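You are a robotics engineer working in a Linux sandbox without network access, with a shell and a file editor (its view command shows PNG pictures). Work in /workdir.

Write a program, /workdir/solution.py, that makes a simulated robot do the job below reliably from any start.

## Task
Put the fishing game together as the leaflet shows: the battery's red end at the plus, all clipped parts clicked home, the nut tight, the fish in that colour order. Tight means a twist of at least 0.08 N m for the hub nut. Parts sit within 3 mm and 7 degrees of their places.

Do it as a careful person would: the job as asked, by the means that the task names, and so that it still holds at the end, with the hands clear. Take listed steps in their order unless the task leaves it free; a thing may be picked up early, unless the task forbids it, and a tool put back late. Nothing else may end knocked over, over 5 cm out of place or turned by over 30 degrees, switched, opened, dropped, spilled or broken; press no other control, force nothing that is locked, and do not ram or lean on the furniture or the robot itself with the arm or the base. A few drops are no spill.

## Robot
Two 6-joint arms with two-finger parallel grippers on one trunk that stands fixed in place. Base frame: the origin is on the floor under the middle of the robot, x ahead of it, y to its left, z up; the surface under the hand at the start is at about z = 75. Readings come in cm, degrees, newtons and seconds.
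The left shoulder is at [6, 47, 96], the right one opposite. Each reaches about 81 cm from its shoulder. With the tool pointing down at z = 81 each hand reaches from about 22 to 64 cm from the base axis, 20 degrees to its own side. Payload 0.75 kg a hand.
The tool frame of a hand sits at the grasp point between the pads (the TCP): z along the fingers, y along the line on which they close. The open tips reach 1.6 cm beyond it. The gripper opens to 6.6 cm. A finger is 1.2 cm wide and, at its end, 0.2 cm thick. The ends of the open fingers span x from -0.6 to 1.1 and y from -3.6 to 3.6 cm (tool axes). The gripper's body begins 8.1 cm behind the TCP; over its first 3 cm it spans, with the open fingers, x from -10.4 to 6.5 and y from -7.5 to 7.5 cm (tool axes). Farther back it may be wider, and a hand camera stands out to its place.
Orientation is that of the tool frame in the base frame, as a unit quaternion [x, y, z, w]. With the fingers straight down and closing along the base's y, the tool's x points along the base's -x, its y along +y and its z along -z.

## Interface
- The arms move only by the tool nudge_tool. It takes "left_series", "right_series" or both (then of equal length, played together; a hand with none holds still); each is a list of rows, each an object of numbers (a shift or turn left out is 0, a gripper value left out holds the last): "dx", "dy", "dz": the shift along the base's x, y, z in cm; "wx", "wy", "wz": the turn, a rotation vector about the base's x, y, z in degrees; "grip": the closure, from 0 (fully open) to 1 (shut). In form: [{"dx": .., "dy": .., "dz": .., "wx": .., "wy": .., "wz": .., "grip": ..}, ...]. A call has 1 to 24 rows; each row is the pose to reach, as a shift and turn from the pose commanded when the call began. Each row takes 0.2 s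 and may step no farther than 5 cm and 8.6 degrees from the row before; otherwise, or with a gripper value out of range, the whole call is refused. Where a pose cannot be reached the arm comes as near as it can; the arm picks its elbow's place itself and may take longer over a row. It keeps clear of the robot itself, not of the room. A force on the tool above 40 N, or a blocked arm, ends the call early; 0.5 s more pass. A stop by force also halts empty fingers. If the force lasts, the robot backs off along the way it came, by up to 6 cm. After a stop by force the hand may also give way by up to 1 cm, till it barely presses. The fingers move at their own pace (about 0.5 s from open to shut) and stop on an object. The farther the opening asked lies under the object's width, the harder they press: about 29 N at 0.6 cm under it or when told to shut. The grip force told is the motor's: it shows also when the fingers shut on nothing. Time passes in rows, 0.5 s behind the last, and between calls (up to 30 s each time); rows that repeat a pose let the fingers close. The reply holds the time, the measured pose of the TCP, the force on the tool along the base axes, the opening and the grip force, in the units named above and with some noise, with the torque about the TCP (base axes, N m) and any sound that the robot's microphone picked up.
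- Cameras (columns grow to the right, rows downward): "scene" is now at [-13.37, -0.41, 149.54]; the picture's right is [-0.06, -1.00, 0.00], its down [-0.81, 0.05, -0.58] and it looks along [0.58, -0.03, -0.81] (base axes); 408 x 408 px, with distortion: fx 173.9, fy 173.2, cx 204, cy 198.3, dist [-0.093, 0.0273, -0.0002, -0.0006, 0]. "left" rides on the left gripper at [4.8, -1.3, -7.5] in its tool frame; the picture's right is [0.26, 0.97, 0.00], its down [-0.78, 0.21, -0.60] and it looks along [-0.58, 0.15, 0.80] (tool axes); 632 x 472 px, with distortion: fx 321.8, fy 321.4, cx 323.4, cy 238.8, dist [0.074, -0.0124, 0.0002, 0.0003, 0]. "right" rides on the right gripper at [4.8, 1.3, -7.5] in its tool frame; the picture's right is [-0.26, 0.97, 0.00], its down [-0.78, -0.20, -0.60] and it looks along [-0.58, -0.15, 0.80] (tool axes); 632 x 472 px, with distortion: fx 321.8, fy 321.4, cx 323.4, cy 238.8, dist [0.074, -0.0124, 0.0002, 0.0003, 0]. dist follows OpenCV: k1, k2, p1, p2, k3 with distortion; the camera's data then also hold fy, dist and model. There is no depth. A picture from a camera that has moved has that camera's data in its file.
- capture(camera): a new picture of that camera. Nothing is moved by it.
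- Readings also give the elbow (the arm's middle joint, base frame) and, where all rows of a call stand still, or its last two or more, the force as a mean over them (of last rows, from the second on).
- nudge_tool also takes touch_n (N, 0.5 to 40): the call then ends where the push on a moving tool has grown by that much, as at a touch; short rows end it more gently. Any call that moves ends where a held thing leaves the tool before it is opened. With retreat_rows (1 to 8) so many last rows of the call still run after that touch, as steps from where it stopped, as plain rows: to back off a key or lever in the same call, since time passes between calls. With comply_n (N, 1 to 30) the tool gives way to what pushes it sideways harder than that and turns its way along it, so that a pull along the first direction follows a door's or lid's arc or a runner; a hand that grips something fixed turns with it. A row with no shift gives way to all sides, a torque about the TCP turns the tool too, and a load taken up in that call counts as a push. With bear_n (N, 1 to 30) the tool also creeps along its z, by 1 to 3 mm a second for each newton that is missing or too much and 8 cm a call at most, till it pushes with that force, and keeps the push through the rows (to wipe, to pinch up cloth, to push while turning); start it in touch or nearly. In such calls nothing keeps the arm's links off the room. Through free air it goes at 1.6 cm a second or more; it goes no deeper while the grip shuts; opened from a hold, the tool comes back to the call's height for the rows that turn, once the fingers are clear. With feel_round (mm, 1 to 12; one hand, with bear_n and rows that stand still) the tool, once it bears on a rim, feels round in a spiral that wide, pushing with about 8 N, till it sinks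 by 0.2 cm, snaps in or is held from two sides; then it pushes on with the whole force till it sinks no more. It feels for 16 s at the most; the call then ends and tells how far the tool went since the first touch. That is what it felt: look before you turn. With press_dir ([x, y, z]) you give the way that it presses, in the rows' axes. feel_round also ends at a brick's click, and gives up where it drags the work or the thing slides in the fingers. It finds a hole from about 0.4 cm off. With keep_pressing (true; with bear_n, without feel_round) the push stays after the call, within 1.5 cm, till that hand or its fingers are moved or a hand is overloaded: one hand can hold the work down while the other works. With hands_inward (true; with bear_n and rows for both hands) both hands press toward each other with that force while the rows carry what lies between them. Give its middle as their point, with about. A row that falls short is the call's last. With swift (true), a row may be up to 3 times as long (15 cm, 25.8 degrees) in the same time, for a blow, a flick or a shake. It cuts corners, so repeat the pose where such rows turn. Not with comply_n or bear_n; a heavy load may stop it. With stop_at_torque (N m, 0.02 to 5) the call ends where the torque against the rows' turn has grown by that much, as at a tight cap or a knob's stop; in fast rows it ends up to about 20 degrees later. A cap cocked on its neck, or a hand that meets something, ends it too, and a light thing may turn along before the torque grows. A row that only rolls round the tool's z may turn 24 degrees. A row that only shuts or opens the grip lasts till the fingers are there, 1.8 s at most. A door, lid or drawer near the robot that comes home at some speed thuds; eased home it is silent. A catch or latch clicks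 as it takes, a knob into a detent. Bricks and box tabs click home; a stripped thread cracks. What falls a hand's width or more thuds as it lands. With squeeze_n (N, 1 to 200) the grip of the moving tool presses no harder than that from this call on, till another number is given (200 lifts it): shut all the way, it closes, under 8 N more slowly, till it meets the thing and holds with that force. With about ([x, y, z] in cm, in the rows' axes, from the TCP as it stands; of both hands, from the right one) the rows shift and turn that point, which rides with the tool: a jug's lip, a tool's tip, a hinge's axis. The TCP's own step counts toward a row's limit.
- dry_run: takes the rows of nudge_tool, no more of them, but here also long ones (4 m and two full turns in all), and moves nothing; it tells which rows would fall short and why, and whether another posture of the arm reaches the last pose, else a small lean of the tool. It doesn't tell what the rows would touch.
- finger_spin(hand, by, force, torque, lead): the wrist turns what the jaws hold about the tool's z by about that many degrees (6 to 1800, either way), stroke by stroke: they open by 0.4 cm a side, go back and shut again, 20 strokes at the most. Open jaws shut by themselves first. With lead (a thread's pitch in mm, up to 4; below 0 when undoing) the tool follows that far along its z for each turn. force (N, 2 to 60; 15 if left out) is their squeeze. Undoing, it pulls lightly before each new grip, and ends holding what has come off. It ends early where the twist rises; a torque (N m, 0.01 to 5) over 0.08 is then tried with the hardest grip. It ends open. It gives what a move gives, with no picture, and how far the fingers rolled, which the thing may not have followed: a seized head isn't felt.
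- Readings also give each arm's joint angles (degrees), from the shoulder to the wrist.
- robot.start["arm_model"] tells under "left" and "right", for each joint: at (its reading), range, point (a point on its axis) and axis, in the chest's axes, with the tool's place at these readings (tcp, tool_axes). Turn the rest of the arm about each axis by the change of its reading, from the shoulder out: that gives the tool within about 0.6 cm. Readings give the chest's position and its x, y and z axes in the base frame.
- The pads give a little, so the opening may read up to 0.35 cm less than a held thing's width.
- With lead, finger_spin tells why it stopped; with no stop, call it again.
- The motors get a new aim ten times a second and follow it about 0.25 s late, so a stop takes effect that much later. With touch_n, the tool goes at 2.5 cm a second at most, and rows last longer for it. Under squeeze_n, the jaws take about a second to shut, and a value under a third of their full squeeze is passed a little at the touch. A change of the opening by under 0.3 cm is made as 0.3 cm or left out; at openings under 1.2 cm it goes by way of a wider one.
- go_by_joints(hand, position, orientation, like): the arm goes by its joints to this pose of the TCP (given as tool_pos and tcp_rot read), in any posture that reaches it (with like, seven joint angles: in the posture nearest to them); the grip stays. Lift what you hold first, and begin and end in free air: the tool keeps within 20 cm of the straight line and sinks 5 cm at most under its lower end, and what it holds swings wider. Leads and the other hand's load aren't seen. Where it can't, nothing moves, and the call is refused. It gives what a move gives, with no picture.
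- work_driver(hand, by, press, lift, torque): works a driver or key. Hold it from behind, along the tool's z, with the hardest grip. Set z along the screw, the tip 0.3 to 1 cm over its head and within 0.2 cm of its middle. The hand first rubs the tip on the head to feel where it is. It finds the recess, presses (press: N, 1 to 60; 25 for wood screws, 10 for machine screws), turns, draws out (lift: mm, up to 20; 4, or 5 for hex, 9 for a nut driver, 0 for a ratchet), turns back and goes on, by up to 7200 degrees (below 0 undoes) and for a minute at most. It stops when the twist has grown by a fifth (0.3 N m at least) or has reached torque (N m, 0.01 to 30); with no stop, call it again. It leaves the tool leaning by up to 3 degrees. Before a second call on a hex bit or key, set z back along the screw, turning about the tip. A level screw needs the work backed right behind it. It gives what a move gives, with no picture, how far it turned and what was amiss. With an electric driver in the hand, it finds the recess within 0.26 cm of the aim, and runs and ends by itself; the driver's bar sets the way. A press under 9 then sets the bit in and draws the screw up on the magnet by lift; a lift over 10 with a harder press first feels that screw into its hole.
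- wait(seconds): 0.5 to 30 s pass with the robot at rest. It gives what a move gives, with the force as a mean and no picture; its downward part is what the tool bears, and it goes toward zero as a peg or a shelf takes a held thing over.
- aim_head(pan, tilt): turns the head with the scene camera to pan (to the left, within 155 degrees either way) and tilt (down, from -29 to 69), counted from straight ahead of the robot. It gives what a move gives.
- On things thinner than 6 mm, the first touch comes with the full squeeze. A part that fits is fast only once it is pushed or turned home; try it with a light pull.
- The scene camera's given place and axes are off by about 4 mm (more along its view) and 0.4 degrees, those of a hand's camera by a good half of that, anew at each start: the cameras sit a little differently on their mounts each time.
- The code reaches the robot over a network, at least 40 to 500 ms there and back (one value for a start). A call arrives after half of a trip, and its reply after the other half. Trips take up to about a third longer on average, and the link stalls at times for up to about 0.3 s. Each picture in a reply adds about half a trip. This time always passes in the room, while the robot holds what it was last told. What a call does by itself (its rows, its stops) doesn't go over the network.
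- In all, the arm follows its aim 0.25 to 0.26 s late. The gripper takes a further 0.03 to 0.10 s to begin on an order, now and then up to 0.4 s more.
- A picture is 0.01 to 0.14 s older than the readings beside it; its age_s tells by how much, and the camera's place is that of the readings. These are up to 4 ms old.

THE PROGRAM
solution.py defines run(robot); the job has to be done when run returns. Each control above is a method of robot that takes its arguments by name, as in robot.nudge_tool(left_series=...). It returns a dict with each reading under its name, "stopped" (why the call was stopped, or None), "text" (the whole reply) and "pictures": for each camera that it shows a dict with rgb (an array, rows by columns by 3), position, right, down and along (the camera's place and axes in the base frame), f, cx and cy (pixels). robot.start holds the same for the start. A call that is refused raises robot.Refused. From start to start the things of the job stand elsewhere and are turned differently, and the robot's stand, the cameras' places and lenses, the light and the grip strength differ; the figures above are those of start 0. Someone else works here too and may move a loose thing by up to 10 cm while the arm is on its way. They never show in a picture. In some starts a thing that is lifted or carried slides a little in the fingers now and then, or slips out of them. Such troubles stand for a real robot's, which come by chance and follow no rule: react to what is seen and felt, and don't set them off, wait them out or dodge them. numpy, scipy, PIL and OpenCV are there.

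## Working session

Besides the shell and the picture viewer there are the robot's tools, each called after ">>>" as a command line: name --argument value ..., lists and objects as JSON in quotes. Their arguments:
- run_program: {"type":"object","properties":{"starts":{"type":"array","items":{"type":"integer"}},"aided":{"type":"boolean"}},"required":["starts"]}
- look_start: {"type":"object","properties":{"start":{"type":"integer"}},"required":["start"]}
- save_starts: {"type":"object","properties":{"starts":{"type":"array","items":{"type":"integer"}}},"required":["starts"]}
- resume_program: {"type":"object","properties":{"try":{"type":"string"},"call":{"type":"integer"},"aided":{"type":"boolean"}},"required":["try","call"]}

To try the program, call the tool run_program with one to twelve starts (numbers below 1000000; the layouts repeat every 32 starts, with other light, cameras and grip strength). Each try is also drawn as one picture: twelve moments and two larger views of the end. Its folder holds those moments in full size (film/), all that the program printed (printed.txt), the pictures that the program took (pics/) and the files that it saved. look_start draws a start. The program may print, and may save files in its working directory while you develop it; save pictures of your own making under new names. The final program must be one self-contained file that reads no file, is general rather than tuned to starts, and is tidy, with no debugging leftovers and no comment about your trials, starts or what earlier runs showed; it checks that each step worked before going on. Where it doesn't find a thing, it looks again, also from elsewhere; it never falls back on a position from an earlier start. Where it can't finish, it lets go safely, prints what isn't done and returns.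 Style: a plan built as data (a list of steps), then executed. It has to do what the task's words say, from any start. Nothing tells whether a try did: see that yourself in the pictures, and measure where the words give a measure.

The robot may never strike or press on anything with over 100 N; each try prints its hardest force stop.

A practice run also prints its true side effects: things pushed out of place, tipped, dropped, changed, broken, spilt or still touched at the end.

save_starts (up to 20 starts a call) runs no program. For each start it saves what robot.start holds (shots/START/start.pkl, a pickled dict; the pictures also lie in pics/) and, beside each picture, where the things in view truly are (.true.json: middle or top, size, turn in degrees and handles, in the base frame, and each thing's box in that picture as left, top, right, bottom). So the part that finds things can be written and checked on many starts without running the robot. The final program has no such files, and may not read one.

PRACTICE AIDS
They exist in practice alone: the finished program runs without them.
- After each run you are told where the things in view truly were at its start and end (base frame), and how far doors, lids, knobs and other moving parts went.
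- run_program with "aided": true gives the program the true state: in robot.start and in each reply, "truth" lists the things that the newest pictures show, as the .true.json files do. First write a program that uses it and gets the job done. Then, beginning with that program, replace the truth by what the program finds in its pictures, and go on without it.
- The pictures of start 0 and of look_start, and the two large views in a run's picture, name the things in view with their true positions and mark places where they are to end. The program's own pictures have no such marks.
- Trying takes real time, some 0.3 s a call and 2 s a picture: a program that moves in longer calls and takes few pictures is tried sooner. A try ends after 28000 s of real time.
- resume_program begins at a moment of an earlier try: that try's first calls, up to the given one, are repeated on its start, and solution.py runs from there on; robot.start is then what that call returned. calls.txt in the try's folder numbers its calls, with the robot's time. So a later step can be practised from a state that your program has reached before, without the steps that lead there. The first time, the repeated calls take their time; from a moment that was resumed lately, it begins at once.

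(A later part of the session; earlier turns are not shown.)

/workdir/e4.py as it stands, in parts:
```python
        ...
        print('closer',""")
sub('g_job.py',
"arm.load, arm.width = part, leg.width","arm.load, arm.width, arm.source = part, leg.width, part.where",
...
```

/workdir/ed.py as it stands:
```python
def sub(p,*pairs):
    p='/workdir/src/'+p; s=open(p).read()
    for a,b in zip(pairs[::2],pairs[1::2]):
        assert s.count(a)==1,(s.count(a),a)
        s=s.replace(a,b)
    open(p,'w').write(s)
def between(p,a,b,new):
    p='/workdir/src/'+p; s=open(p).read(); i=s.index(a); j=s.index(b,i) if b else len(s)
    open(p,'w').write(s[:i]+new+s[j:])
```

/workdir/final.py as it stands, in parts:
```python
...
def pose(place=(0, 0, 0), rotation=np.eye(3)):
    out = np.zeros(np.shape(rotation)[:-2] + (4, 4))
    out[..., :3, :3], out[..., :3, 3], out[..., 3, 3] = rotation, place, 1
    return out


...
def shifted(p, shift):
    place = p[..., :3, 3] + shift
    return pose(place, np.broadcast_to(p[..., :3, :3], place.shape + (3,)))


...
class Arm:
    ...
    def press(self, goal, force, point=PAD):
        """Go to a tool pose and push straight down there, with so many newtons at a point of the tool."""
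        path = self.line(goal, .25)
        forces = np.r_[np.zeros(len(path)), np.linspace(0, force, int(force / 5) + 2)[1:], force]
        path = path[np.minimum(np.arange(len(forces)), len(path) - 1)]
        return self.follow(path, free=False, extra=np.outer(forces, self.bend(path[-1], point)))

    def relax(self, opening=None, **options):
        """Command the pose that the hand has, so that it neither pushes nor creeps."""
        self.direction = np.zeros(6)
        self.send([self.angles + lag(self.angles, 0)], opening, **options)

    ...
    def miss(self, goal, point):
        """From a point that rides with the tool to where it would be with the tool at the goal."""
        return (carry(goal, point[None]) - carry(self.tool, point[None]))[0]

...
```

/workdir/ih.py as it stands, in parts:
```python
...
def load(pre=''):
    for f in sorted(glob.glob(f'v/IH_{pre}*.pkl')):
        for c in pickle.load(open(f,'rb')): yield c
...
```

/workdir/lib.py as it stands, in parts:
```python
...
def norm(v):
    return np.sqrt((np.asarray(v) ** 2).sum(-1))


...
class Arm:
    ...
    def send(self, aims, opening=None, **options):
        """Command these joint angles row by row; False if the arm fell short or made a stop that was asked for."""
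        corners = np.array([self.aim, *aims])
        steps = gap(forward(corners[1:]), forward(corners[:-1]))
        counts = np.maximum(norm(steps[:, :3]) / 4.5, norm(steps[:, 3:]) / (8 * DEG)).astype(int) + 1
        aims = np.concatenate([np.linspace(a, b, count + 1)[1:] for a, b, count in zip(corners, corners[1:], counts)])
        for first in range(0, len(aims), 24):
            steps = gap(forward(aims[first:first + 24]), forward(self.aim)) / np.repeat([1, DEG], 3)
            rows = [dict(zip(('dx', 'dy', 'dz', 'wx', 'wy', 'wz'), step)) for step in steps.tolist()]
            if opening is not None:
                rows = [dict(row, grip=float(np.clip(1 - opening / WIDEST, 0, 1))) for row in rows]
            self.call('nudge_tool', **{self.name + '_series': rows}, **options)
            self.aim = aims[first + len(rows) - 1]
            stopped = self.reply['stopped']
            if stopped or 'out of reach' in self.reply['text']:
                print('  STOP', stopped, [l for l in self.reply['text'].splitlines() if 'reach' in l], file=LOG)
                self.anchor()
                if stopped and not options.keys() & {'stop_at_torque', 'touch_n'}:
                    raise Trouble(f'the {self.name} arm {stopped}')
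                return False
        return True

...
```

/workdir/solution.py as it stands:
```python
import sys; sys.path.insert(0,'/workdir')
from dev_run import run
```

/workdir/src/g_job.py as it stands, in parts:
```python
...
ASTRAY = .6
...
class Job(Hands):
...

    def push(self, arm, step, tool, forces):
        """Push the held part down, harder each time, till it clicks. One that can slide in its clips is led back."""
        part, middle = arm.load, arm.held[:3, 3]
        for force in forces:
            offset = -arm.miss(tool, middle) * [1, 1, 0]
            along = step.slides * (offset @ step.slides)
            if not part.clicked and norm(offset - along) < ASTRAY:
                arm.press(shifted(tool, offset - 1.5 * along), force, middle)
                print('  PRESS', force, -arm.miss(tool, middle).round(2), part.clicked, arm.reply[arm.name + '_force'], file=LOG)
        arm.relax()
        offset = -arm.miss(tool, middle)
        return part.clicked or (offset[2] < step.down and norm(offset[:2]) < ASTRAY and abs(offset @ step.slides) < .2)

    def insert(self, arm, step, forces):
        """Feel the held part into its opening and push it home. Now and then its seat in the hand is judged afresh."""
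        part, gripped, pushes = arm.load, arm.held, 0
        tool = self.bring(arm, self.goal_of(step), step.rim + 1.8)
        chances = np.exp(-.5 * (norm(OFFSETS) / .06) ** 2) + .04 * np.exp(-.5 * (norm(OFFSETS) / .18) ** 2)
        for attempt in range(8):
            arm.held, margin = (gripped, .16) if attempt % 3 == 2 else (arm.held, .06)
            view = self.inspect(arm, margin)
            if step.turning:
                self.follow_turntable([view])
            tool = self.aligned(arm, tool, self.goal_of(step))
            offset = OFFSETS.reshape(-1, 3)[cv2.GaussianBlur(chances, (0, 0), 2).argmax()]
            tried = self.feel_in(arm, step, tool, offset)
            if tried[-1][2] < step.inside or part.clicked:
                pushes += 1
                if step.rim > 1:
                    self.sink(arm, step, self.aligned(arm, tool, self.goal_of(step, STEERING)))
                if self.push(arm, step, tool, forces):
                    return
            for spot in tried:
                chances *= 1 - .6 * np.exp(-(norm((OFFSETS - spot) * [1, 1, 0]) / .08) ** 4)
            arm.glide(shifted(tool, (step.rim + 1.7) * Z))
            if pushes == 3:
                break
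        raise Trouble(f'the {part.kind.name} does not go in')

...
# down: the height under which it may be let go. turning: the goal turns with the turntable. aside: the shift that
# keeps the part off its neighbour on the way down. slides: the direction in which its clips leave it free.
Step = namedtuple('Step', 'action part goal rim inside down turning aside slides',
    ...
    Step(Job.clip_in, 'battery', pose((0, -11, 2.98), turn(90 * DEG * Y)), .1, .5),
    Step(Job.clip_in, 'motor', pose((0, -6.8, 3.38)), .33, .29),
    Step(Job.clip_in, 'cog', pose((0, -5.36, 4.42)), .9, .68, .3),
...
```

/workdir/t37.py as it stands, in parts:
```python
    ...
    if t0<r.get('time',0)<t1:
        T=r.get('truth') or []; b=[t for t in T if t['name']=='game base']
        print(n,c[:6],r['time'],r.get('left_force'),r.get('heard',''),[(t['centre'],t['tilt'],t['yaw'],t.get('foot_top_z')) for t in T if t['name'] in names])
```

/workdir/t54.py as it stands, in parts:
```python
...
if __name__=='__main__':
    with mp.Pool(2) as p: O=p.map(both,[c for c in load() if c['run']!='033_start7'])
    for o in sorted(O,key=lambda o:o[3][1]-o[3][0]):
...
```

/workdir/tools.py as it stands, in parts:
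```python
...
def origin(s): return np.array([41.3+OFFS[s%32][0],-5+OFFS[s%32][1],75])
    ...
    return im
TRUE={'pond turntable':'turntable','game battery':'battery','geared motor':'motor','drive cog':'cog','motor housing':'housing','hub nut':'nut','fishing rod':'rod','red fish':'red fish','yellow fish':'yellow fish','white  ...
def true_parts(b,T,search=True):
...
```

```bash
cd /workdir; python3 sm.py 037 | cut -c1-250; for s in 149 129 132 146; do echo "#### $s"; grep -B14 -A2 "TROUBLE" runs/037_start$s/log.txt | cut -c1-200; done
```

```text
037_start129 survey 209.6 END 1579.9 legs 22 yaw 0.8 nut [('2208', '-0.09'), ('2238', '-0.08')] | The fishing game is put together.
     motor: thumb
     [27] the motor has not clicked home
037_start130 survey 235.8 END 1570.4 legs 24 yaw 0.1 nut [('2160', '0.01'), ('2166', '-0.12')] | The fishing game is put together.
037_start131 survey 200.8 END 1146.3 legs 20 yaw -0.6 nut [('2178', '0.17'), ('2214', '-0.02')] | The fishing game is put together.
037_start132 survey 208.0 END 1537.0 legs 25 yaw 0.1 nut [('2166', '-0.05'), ('2172', '-0.03')] | The fishing game is put together.
     [34] STOP stopped in row 1 (left hand): the held thing left the tool; the commanded pose is now
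     [35] the left arm stopped in row 1 (left hand): the held thing left the tool; the commanded pose is now the measured one
037_start135 survey 215.4 END 1370.2 legs 23 yaw -1.4 nut [('2172', '-0.06'), ('2214', '0.19')] | The fishing game is put together.
037_start136 survey 208.3 END 1491.3 legs 24 yaw -0.4 nut [('2178', '-0.18'), ('2184', '-0.1')] | The fishing game is put together.
     [80] nut grip missed
037_start141 survey 379.6 END 1468.8 legs 23 yaw -0.2 nut [('2172', '-0.06'), ('2178', '-0.03')] | The fishing game is put together.
037_start144 survey 198.0 END 1256.5 legs 21 yaw -0.4 nut [('2160', '-0.04'), ('2160', '0.04')] | The fishing game is put together.
037_start146 survey 255.8 END 1308.3 legs 21 yaw -1.2 nut [('2166', '-0.13'), ('2172', '0.01')] | The fishing game is put together.
     [51] the housing is not where it should be
037_start149 survey 181.2 END 1264.7 legs 23 yaw -0.6 nut [('2178', '0.18'), ('2178', '-0.02')] | The fishing game is put together.
     motor: thumb
     [49] STOP stopped in row 9 (right hand): the force on the tool passed its limit at 40 N (the re
     [50] the right arm stopped in row 9 (right hand): the force on the tool passed its limit at 40 N (the readings are from after the stop); the commanded pose is now the measured one
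#### 149
  in hand 0.62 0.65 [-0.06  0.01  0.07 -1.46 -0.77  0.1 ] base 0.57 [ 0.01 -0.01] [ 0.05 -6.81  5.36] #21 true [0.0, -6.8, 5.4] t2
  TAP [0. 0.] rim 0.33 (0.20 -0.08 0.30) (0.20 -0.08 0.28) [4.2, 3.7, 8.7]
  PRESS 13 [0.23 0.11 0.29] False [-0.9, -1.6, 19.9]
  PRESS 21 [0.29 0.17 0.32] False [-10.4, -10.9, 23.8]
  PRESS 28 [0.26 0.19 0.23] False [-14.5, -16.9, 32.9]
  in hand 0.66 0.67 [-0.03 -0.01 -0.   -1.66  0.64  0.17] base 0.61 [0.07 0.05] [ 0.02 -6.79  5.45] #22 true [0.1, -6.7, 5.6] t3
  TAP [0. 0.] rim 0.33 (0.09 -0.03 0.22) [-13.8, -13.3, 4.9]
  PRESS 13 [0.12 0.08 0.21] False [5.1, 5.5, 18.5]
  PRESS 21 [0.13 0.07 0.17] False [-1.7, -2.9, 25.3]
  PRESS 28 [0.13 0.05 0.12] False [-0.7, -1.3, 32.4]
  refit motor 0.75 0.75 0.87 [ 0.06  0.05 -0.01] [ 0.06 -6.75  3.37] 3 #23 true [0.1, -6.6, 3.6] t4
  THUMB 13 [0.07 0.05 0.27] False [-9.5, -10.2, 19.7]
  THUMB 21 [0.06 0.03 0.28] False [-0.2, -1.4, 19.0]
  STOP stopped in row 9 (right hand): the force on the tool passed its limit at 40 N (the readings are from after the stop); the commanded pose is now the measured one []
TROUBLE the right arm stopped in row 9 (right hand): the force on the tool passed its limit at 40 N (the readings are from after the stop); the commanded pose is now the measured one
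closer motor [-0.1 -6.6  3.6] 0.68 3 [('motor', [-0.0, -6.6, 3.6], 0.65)]
  stock cog [-14.43  31.86   2.02] 0 0.64
#### 129
  TAP [0. 0.] rim 0.1 (0.14 0.02 0.00) [-5.6, 5.0, 5.5]
===== motor 0 216.4 247.6
leg motor right cost 0.1 0.7 tilt 9 None
  refit motor 0.77 0.77 0.94 [ 0.03  0.   -0.01] [ -3.56 -19.01   2.7 ] 1 #11 true [-3.6, -19.0, 2.7] t0
  at part [-0.01 -0.11  0.12] width 2.09
  in hand 0.52 0.44 [-0.1   0.01  0.08  0.68 -8.6   0.07] base 0.54 [-0.02  0.05] [-0.12 -7.1   5.05] #12 true [-0.2, -7.0, 5.1] t2
  TAP [0. 0.] rim 0.33 (0.09 -0.14 0.25) [0.0, 1.1, 3.2]
  PRESS 13 [0.22 0.05 0.09] False [-6.6, -7.1, 16.3]
  PRESS 21 [0.23 0.04 0.08] False [-3.1, -4.3, 24.9]
  PRESS 28 [0.23 0.03 0.06] False [1.5, 0.2, 31.4]
  refit motor 0.67 0.67 0.95 [0.1  0.11 0.  ] [ 0.1  -6.69  3.38] 1 #13 true [0.1, -6.6, 3.6] t6
  THUMB 13 [ 0.03 -0.14  0.28] False [-6.6, 6.7, 20.7]
  THUMB 21 [ 0.04 -0.14  0.26] False [-6.6, 6.5, 27.7]
  THUMB 28 [ 0.04 -0.17  0.26] False [-1.0, 0.1, 36.4]
TROUBLE the motor has not clicked home
closer motor [ 0.  -7.   3.6] 0.58 3 [('motor', [0.0, -7.1, 3.5], 0.56)]
  stock nut [-16.42  14.24   1.16] 35 0.7
#### 132
  refit motor 0.59 0.58 0.47 [ 0.02  0.11 -0.05] [ -3.99 -20.04   2.45] 1 #14 true [-4.1, -20.1, 2.5] t90
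  at part [-0.2  -0.06 -0.1 ] width 3.9
  in hand 0.72 0.72 [-0.07  0.   -0.    0.02  1.94  0.74] base 0.59 [0.06 0.03] [-13.13 -11.96   5.2 ] #15 true [-13.2, -12.0, 5.3] t2
  refit motor 0.72 0.72 0.93 [-0.01 -0.   -0.01] [-12.88 -11.96   2.74] 1 #16 true [-12.9, -12.0, 2.7] t0
leg motor right cost 0.1 0.3 tilt 10 None
  refit motor 0.68 0.68 0.93 [-0.03 -0.01  0.03] [-12.91 -11.96   2.77] 1 #17 true [-12.9, -12.0, 2.7] t0
  at part [-0.2  -0.1  -0.12] width 2.1
  in hand 0.56 0.43 [-0.05  0.03  0.02  0.85 -0.24  0.8 ] base 0.52 [0.1  0.03] [ 0.03 -6.84  5.55] #18 true [0.0, -6.9, 5.6] t1
  TAP [0. 0.] rim 0.33 (0.08 0.02 0.05) [-3.4, -3.2, 5.4]
  PRESS 13 [ 0.02  0.05 -0.1 ] True [4.1, 2.0, 16.3]
===== cog 0 337.9 244.9
leg cog left cost 1.8 3.9 tilt 30 None
  refit cog 0.64 0.63 0.84 [ 0.1  -0.02 -0.  ] [ 0.65 37.59  0.63] 0 #19 true [0.6, 37.6, 0.6] t0
  STOP stopped in row 1 (left hand): the held thing left the tool; the commanded pose is now the measured one []
TROUBLE the left arm stopped in row 1 (left hand): the held thing left the tool; the commanded pose is now the measured one
closer cog [ 0.1 36.7  0.6] 0.5 3 [('cog', [0.1, 36.7, 0.6], 0.55)]
  stock nut [-16.31  15.54   1.16] 38 0.74
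#### 146
  PRESS 13 [ 0.03 -0.03  0.07] False [5.2, -8.7, 7.3]
  PRESS 21 [ 0.03 -0.05 -0.04] True [-5.3, 7.7, 24.0]
===== cog 0 362.0 393.6
leg cog left cost 0.4 0.6 tilt 2 None
  refit cog 0.57 0.57 0.91 [ 0.05  0.09 -0.01] [-6.97 30.16  2.05] 0 #31 true [-7.0, 30.1, 2.0] t0
  off part [-0.21  0.13 -0.09] [1.4, -0.8, 3.3]
  at part [-0.06 -0.02 -0.01] width 2.12
  in hand 0.48 0.46 [-0.11 -0.    0.01  0.77  1.88 -0.41] base 0.64 [0.04 0.02] [-0.22 -5.53  7.33] #32 true [-0.2, -5.6, 7.3] t1
  TAP [0. 0.] rim 0.9 (-0.00 0.01 0.53) [0.0, 0.9, 2.4]
  PRESS 13 [-0.01  0.06  0.1 ] False [-0.3, -0.1, 7.8]
  PRESS 21 [ 0.04 -0.01 -0.25] True [2.6, -7.9, 24.2]
===== housing 0 362.0 426.0
leg housing right cost 1.6 0.2 tilt 10 None
  refit housing 0.02 0.02 0.15 [-0.    0.01  0.01] [ -3.78 -28.95   2.43] 5 #33 true [-5.4, -22.6, 2.4] t0
TROUBLE the housing is not where it should be
  stock yellow fish [ 23.44 -30.06   1.2 ] 79 0.48
  stock nut [-13.9   11.36   2.18] 1 0.71
```

```bash
cd /workdir; cat t42.py; cat t37.py; cat > t56.py <<'E'
"""true offsets of the motor at its contacts"""
from snap import *
import glob,re
for d in sorted(glob.glob('runs/03[3-7]_*')):
    name=os.path.basename(d)
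    if name=='033_start7': continue
    L=rec.load(name); o=origin(int(name.split('start')[1])); out=[]; last=None; base=None
    for c,k,r in L:
        for t in r.get('truth') or []:
            if t['name']=='game base': o=np.r_[t['centre'][:2],75]
        T=[t for t in r.get('truth') or [] if t['name']=='geared motor']
        if T and c=='nudge_tool':
            p=np.array(T[0]['centre'])-o-[0,-6.8,3.38]
            if norm(p[:2])<1 and p[2]<.5:
                s=f"({p[0]:.1f} {p[1]:.1f} {p[2]:.1f})".replace('-0.0','0').replace('0.0','0').replace('0.','.')
                if s!=last: out.append(s); last=s
                if 'click' in r.get('heard','') or 'snap' in r.get('heard',''): out.append('CLICK'); break
    print(name,' '.join(out))
E
python3 t56.py | cut -c1-260
```

```text
"""t42.py PART PREFIX... : taps and presses of a part"""
import sys,glob,re
for d in sorted(sum((glob.glob(f'/workdir/runs/{p}_start*') for p in sys.argv[2:]),[])):
    try: L=open(d+'/log.txt').read().splitlines()
    except OSError: continue
    on=False;row=''
    for l in L+['=====']:
        if l.startswith('====='):
            if row: print(d[-11:],row)
            row=''; on=sys.argv[1] in l
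        if not on: continue
        if 'TAP' in l: z=[float(t.split()[2]) for t in re.findall(r'\(([^)]*)\)',l)]; row+=f'tap {z[0]:.2f}'+(f'..{z[-1]:.2f}({len(z)})' if len(z)>1 else '')+' '
        if 'PRESS' in l or 'THUMB' in l: row+='|'+l.split()[0][0]+l.split()[1]+' '+re.findall(r'\[([^\]]*)\]',l)[0].split()[2]+(' CLICK' if 'True' in l else '')+' '
from snap import *
R=Run(sys.argv[1]); t0,t1=float(sys.argv[2]),float(sys.argv[3]); names=sys.argv[4:]
for n,(c,k,r) in enumerate(R.L):
    if t0<r.get('time',0)<t1:
        T=r.get('truth') or []; b=[t for t in T if t['name']=='game base']
        print(n,c[:6],r['time'],r.get('left_force'),r.get('heard',''),[(t['centre'],t['tilt'],t['yaw'],t.get('foot_top_z')) for t in T if t['name'] in names])
033_start1 (-.1 0 .4) (0 0 .3) (0 .1 .3) (.1 .1 .3) (0 -.1 .2) (0 -.2 .2) (-.1 .1 .3) (-.1 -.1 .1) (-.1 -.1 0) CLICK
033_start10 (0 0 .1) (0 0 0) CLICK
033_start3 (0 0 .1) (0 0 0) CLICK
033_start32 (0 .1 .1) (0 .1 0) CLICK
033_start37 (-.2 -.1 .4) (0 0 .1) (0 -.1 0) CLICK
033_start4 (-.1 -.1 .4) (-.1 0 .1) (0 0 0) CLICK
033_start50 (0 0 .1) (-.1 .1 .1) (0 0 0) CLICK
034_start11 (0 .1 .1) (0 .1 0) CLICK
034_start12 (-.2 -.1 .4) (0 0 .1) (0 0 0) CLICK
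034_start13 (0 0 .1) (0 0 0) CLICK
034_start14 (.1 .2 .4) (0 .1 .2) (0 .1 .1) (-.1 0 .1) (0 0 .2) (0 .1 .1) (.1 .1 .1) (0 .1 .2) (.1 .1 .1) (0 .1 .1) (0 0 .1) (0 0 .2) (0 .1 .1) (-.1 0 .2) (-.1 0 .1) (-.1 0 .2) (0 .3 .4) (0 .1 .1) (-.1 0 .1) (-.1 0 .2) (-.1 0 .1) (-.1 -.1 .2) (0 0 .1) (0 .1 .1)
034_start15 (0 .1 .3) (.1 .1 .3) (-.1 0 .1) (-.1 0 0) CLICK
034_start17 (0 0 .1) (0 0 0) CLICK
034_start19 (0 .1 .2) (0 .1 .1) (0 .1 0) CLICK
034_start21 (0 0 .4) (.1 .1 .1) (0 .1 .1) (0 0 .2) (0 .1 .1) (-.1 0 .1) (-.1 0 .2) (-.1 0 .1) (0 0 .1) (0 .1 .1) (-.1 0 .2) (-.1 -.1 .2) (0 .1 .2) (0 .1 .1) (-.1 0 .2) (.1 0 .2) (0 0 .2) (0 0 .1) (0 0 .2) (0 -.1 .2) (0 0 .1) (-.1 0 .1) (-.1 0 .2) (-.1 -.1 .2) 
034_start6 (0 .2 .4) (-.1 0 .1) (-.1 0 0) CLICK
034_start9 (0 0 .1) (-.1 0 0) (0 0 0) CLICK
035_start66 (.1 .1 .4) (0 .1 .1) (.1 .1 .1) (0 0 0) CLICK
035_start69 (.2 .1 .3) (.2 .2 .3) (.2 .3 .3) (0 0 .1) (-.1 -.1 .1) (0 -.1 0) CLICK
035_start72 (.1 .1 .3) (-.1 .1 .3) (-.1 -.1 .2) (-.1 -.1 .1) (-.1 -.1 0) CLICK
035_start77 (0 0 .1) (0 0 0) CLICK
035_start78 (-.1 0 .1) (0 0 0) (-.1 0 0) (0 0 0) CLICK
035_start80 (0 0 .1) (-.1 -.1 .1) (-.1 -.1 0) (0 -.1 0) CLICK
035_start82 (0 0 .1) (0 0 0) CLICK
035_start83 (0 .1 .1) (.1 .1 .1) (.1 0 .1) (0 0 0) CLICK
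035_start84 (0 0 .1) (0 .1 0) CLICK
035_start85 (-.1 0 .1) (-.1 0 0) CLICK
036_start100 (0 .1 .3) (0 .1 0) (-.1 0 0) CLICK
036_start103 (-.3 -.2 .4) (-.2 0 .4) (-.2 0 .3) (0 .1 .3) (-.1 0 .3) (.1 .1 .2) (0 0 .1) (0 0 0) CLICK
036_start106 (.1 .1 .3) (-.1 -.1 .1) (-.1 0 0) CLICK
036_start108 (0 .1 .1) (0 .1 0) (0 0 0) CLICK
036_start111 (0 .1 .1) (0 .1 0) CLICK
036_start115 (0 .1 .2) (.1 .1 .1) (.1 .1 0) (.1 .1 .1) (0 0 .1) (0 0 0) CLICK
036_start117 (0 0 .1) (.1 .1 .1) (0 .1 0) CLICK
036_start72 (-.1 0 .1) (0 0 0) CLICK
036_start98 (0 0 .1) (0 .1 0) CLICK
036_start99 (-.4 0 .4) (-.1 .2 .2) (0 .2 .2) (0 .2 .3)
037_start129 (.1 .1 .3) (.1 .2 .2) (.1 .2 .3) (.1 .2 .2) (.1 .1 .2) (.1 0 .2) (.2 0 .2) (0 -.2 .2) (0 -.2 .3) (0 0 .3) (0 0 .1) (0 0 0) CLICK
037_start130 (0 .2 .3) (0 .1 .2) (.1 .2 .3) (0 0 .1) (-.1 -.1 .1) (0 0 0) CLICK
037_start131 (.1 0 .1) (0 0 0) CLICK
037_start132 (0 0 .1) (0 0 0) CLICK
037_start135 (.2 .1 .4) (-.1 -.1 .1) (-.1 0 0) CLICK
037_start136 (-.3 -.1 .4) (.1 .1 .3) (-.1 -.1 .1) (0 -.1 .1) (0 0 0) CLICK
037_start141 (0 0 .1) (0 0 0) CLICK
037_start144 (0 0 .1) (0 0 0) (-.1 0 0) (0 0 0) CLICK
037_start146 (.1 0 .1) (0 0 .1) (0 0 0) CLICK
037_start149 (.2 .1 .3) (.2 .2 .3) (.1 .2 .3) (.1 .2 .2) (.1 .2 .1) (0 .2 .2) (0 .1 .1) (0 .1 0) CLICK
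```

```bash
cd /workdir; python3 - <<'E'
from ed import *
between('g_job.py','    def push(self','    def insert','''    def push(self, arm, step, tool, forces):
        """Push the held part down, harder each time, till it clicks. One that has slid off its place is led back."""
        part, middle = arm.load, arm.held[:3, 3]
        for force in forces:
            offset = -arm.miss(tool, middle) * [1, 1, 0]
            if not part.clicked and norm(offset) < ASTRAY:
                arm.press(shifted(tool, offset * (1 - 1.5 * step.slides)), force, middle)
                print('  PRESS', force, -arm.miss(tool, middle).round(2), part.clicked, arm.reply[arm.name + '_force'], file=LOG)
        arm.relax()
        offset = -arm.miss(tool, middle)
        return part.clicked or (offset[2] < step.down and norm(offset[:2]) < ASTRAY and norm(offset * step.slides) < .2)

''')
sub('g_job.py',"slides: the direction in which its clips leave it free.","slides: the axes along which a push may shift it.",
"pose((0, -6.8, 3.38)), .33, .29),","pose((0, -6.8, 3.38)), .33, .27, slides=X + Y),")
E
python3 build.py; sed -n 1,60p final.py | head -5; wc final.py; python3 t42.py rod 037; python3 t42.py cog 037;  python3 t42.py housing 037; python3 t42.py battery 037
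```

```text
"""Put the fishing game together with two soft arms.

The hand cameras find the parts by fitting their shapes to the pictures, and tune each arm's errors on the game's base.
PLAN, at the end of this file, lists the steps; each is checked, and tried again if it went wrong.
Lengths are in cm, angles in radians unless said otherwise, and poses are 4 x 4 matrices.
  1960  12511 101016 final.py
37_start129 tap -0.09 |P13 -0.15 CLICK 
37_start129 tap 0.11 |P13 0.09 |P21 -0. CLICK 
37_start130 tap -0.05 |P13 -0.12 CLICK 
37_start130 tap 0.10 |P13 0.03 CLICK 
37_start131 tap -0.07 |P13 -0.09 CLICK 
37_start131 tap 0.15 |P13 0.13 |P21 0.07 CLICK 
37_start132 tap -0.07 |P13 -0.14 CLICK 
37_start132 tap 0.19 |P13 -0.02 CLICK 
37_start135 tap -0.11 |P13 -0.18 CLICK 
37_start135 tap 0.15 |P13 0.13 |P21 0.05 CLICK 
37_start136 tap -0.01 
37_start136 tap 0.12 |P13 0.09 CLICK 
37_start141 tap -0.24 |P13 -0.23 |P21 -0.24 CLICK 
37_start141 tap 0.11 |P13 0.02 CLICK 
37_start144 tap 0.00 |P13 -0.13 CLICK 
37_start144 tap 0.11 |P13 0.11 CLICK 
37_start146 tap -0.18 |P13 -0.25 |P21 -0.3 |P28 -0.28 CLICK 
37_start146 tap 0.14 |P13 0.13 CLICK 
37_start149 tap -0.02 |P13 -0.07 CLICK 
37_start149 tap 0.00 |P13 -0.04 |P21 -0.07 CLICK 
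37_start129 tap 0.81..0.55(7) |P13 -0.05 CLICK 
37_start130 tap 0.37 |P13 -0.03 CLICK 
37_start131 tap 0.74..0.33(2) |P13 -0.01 |P21 -0.21 CLICK 
37_start132 tap 0.67 |P13 -0.19 CLICK 
37_start135 tap 0.44 |P13 0.02 CLICK 
37_start136 tap 0.62 |P13 -0.06 CLICK 
37_start141 tap 0.45 |P13 0.03 CLICK 
37_start144 tap 0.49 |P13 -0.02 CLICK 
37_start146 tap 0.53 |P13 0.1 |P21 -0.25 CLICK 
37_start149 tap 0.88..0.87(7) tap 0.61 |P13 0.11 |P21 0.01 CLICK 
37_start129 tap 0.15 |P13 0.12 |P21 0.12 |P28 0.01 CLICK 
37_start130 tap 0.12 |P13 0.09 |P21 -0.03 CLICK 
37_start131 tap 0.16 |P13 0.12 |P21 0.12 |P28 0.02 CLICK 
37_start132 tap 0.14 |P13 0.09 |P21 -0.03 CLICK 
37_start135 tap 0.17 |P13 0.08 |P21 -0.05 CLICK 
37_start136 tap 0.13 |P13 0.1 |P21 0.1 |P28 0.01 CLICK 
37_start141 tap 0.19 |P13 0.14 |P21 0.05 CLICK 
37_start144 tap 0.15 |P13 0.13 |P21 0.02 CLICK 
37_start146 tap 0.16 |P13 0.13 |P21 0.03 CLICK 
37_start149 tap 0.14 |P13 0.14 |P21 0.03 CLICK 
37_start129 tap 0.00 
37_start130 tap 0.04 
37_start131 tap 0.15 
37_start132 tap 0.16 
37_start135 tap 0.03 
37_start136 tap 0.34 |P13 -0.09 CLICK 
37_start141 tap 0.06 
37_start144 tap 0.31 |P13 -0.12 CLICK 
37_start146 tap 0.06 
37_start149 tap -0.00 
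```

```bash
cd /workdir; python3 build.py && cp final.py solution.py && cp final.py final_v1.py; grep -n "#" solution.py | grep -v "^[0-9]*:# ---" | cut -c1-170; grep -n "open(\|pickle\|truth\|LOG\|DEBUG" solution.py
```

```text
201:# The work frame has its origin on the table under the middle of the blue base, x away from the robot and z up.
261:# Room kept free for the leaflet, for the toys behind the board and for the switch.
314:# A finger in the tool frame, by its sections: z, from x, to x, and its two faces beyond half the opening.
348:# Per paint: log(R/G) and log(B/G) at its palest and at its deepest, their scatter, and its range of log brightness.
356:# The same in the light that the blue base throws back.
560:# How far the joints' zeros, the shoulder and the camera's mount may be off at first.
925:# How a part is spotted: its paints, the first being that of the patch which gives it away; how far along its z that
926:# patch lies, and its radius; the tilts (in degrees) at which it lies; how far it may lean; how many guesses to keep
927:# for each of these; and changes of pose that leave its bulk much the same.
1266:# Looks: x and y of the target, turn from the arm's bearing, lean, sway, distance. The left arm mirrors the first set.
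1274:# Turn, lean and sway of the looks round one thing.
1276:# Parts whose pose is hard to tell from afar.
1440:# How far a held part may be from where it is thought to be (in tool axes), sitting firm or having slid.
1620:# A part that is this far from its place is not in its opening, and is not pushed.
1622:# The nut: degrees for each row of a stroke and for its whole thread, its lead for each degree, a tight one's twist,
1623:# the push on it while it turns, and the rows of a stroke near the thread's end.
1924:# rim: how far above its goal a part first meets its opening. inside: the height under which it has entered it.
1925:# down: the height under which it may be let go. turning: the goal turns with the turntable. aside: the shift that
1926:# keeps the part off its neighbour on the way down. slides: the axes along which a push may shift it.
```

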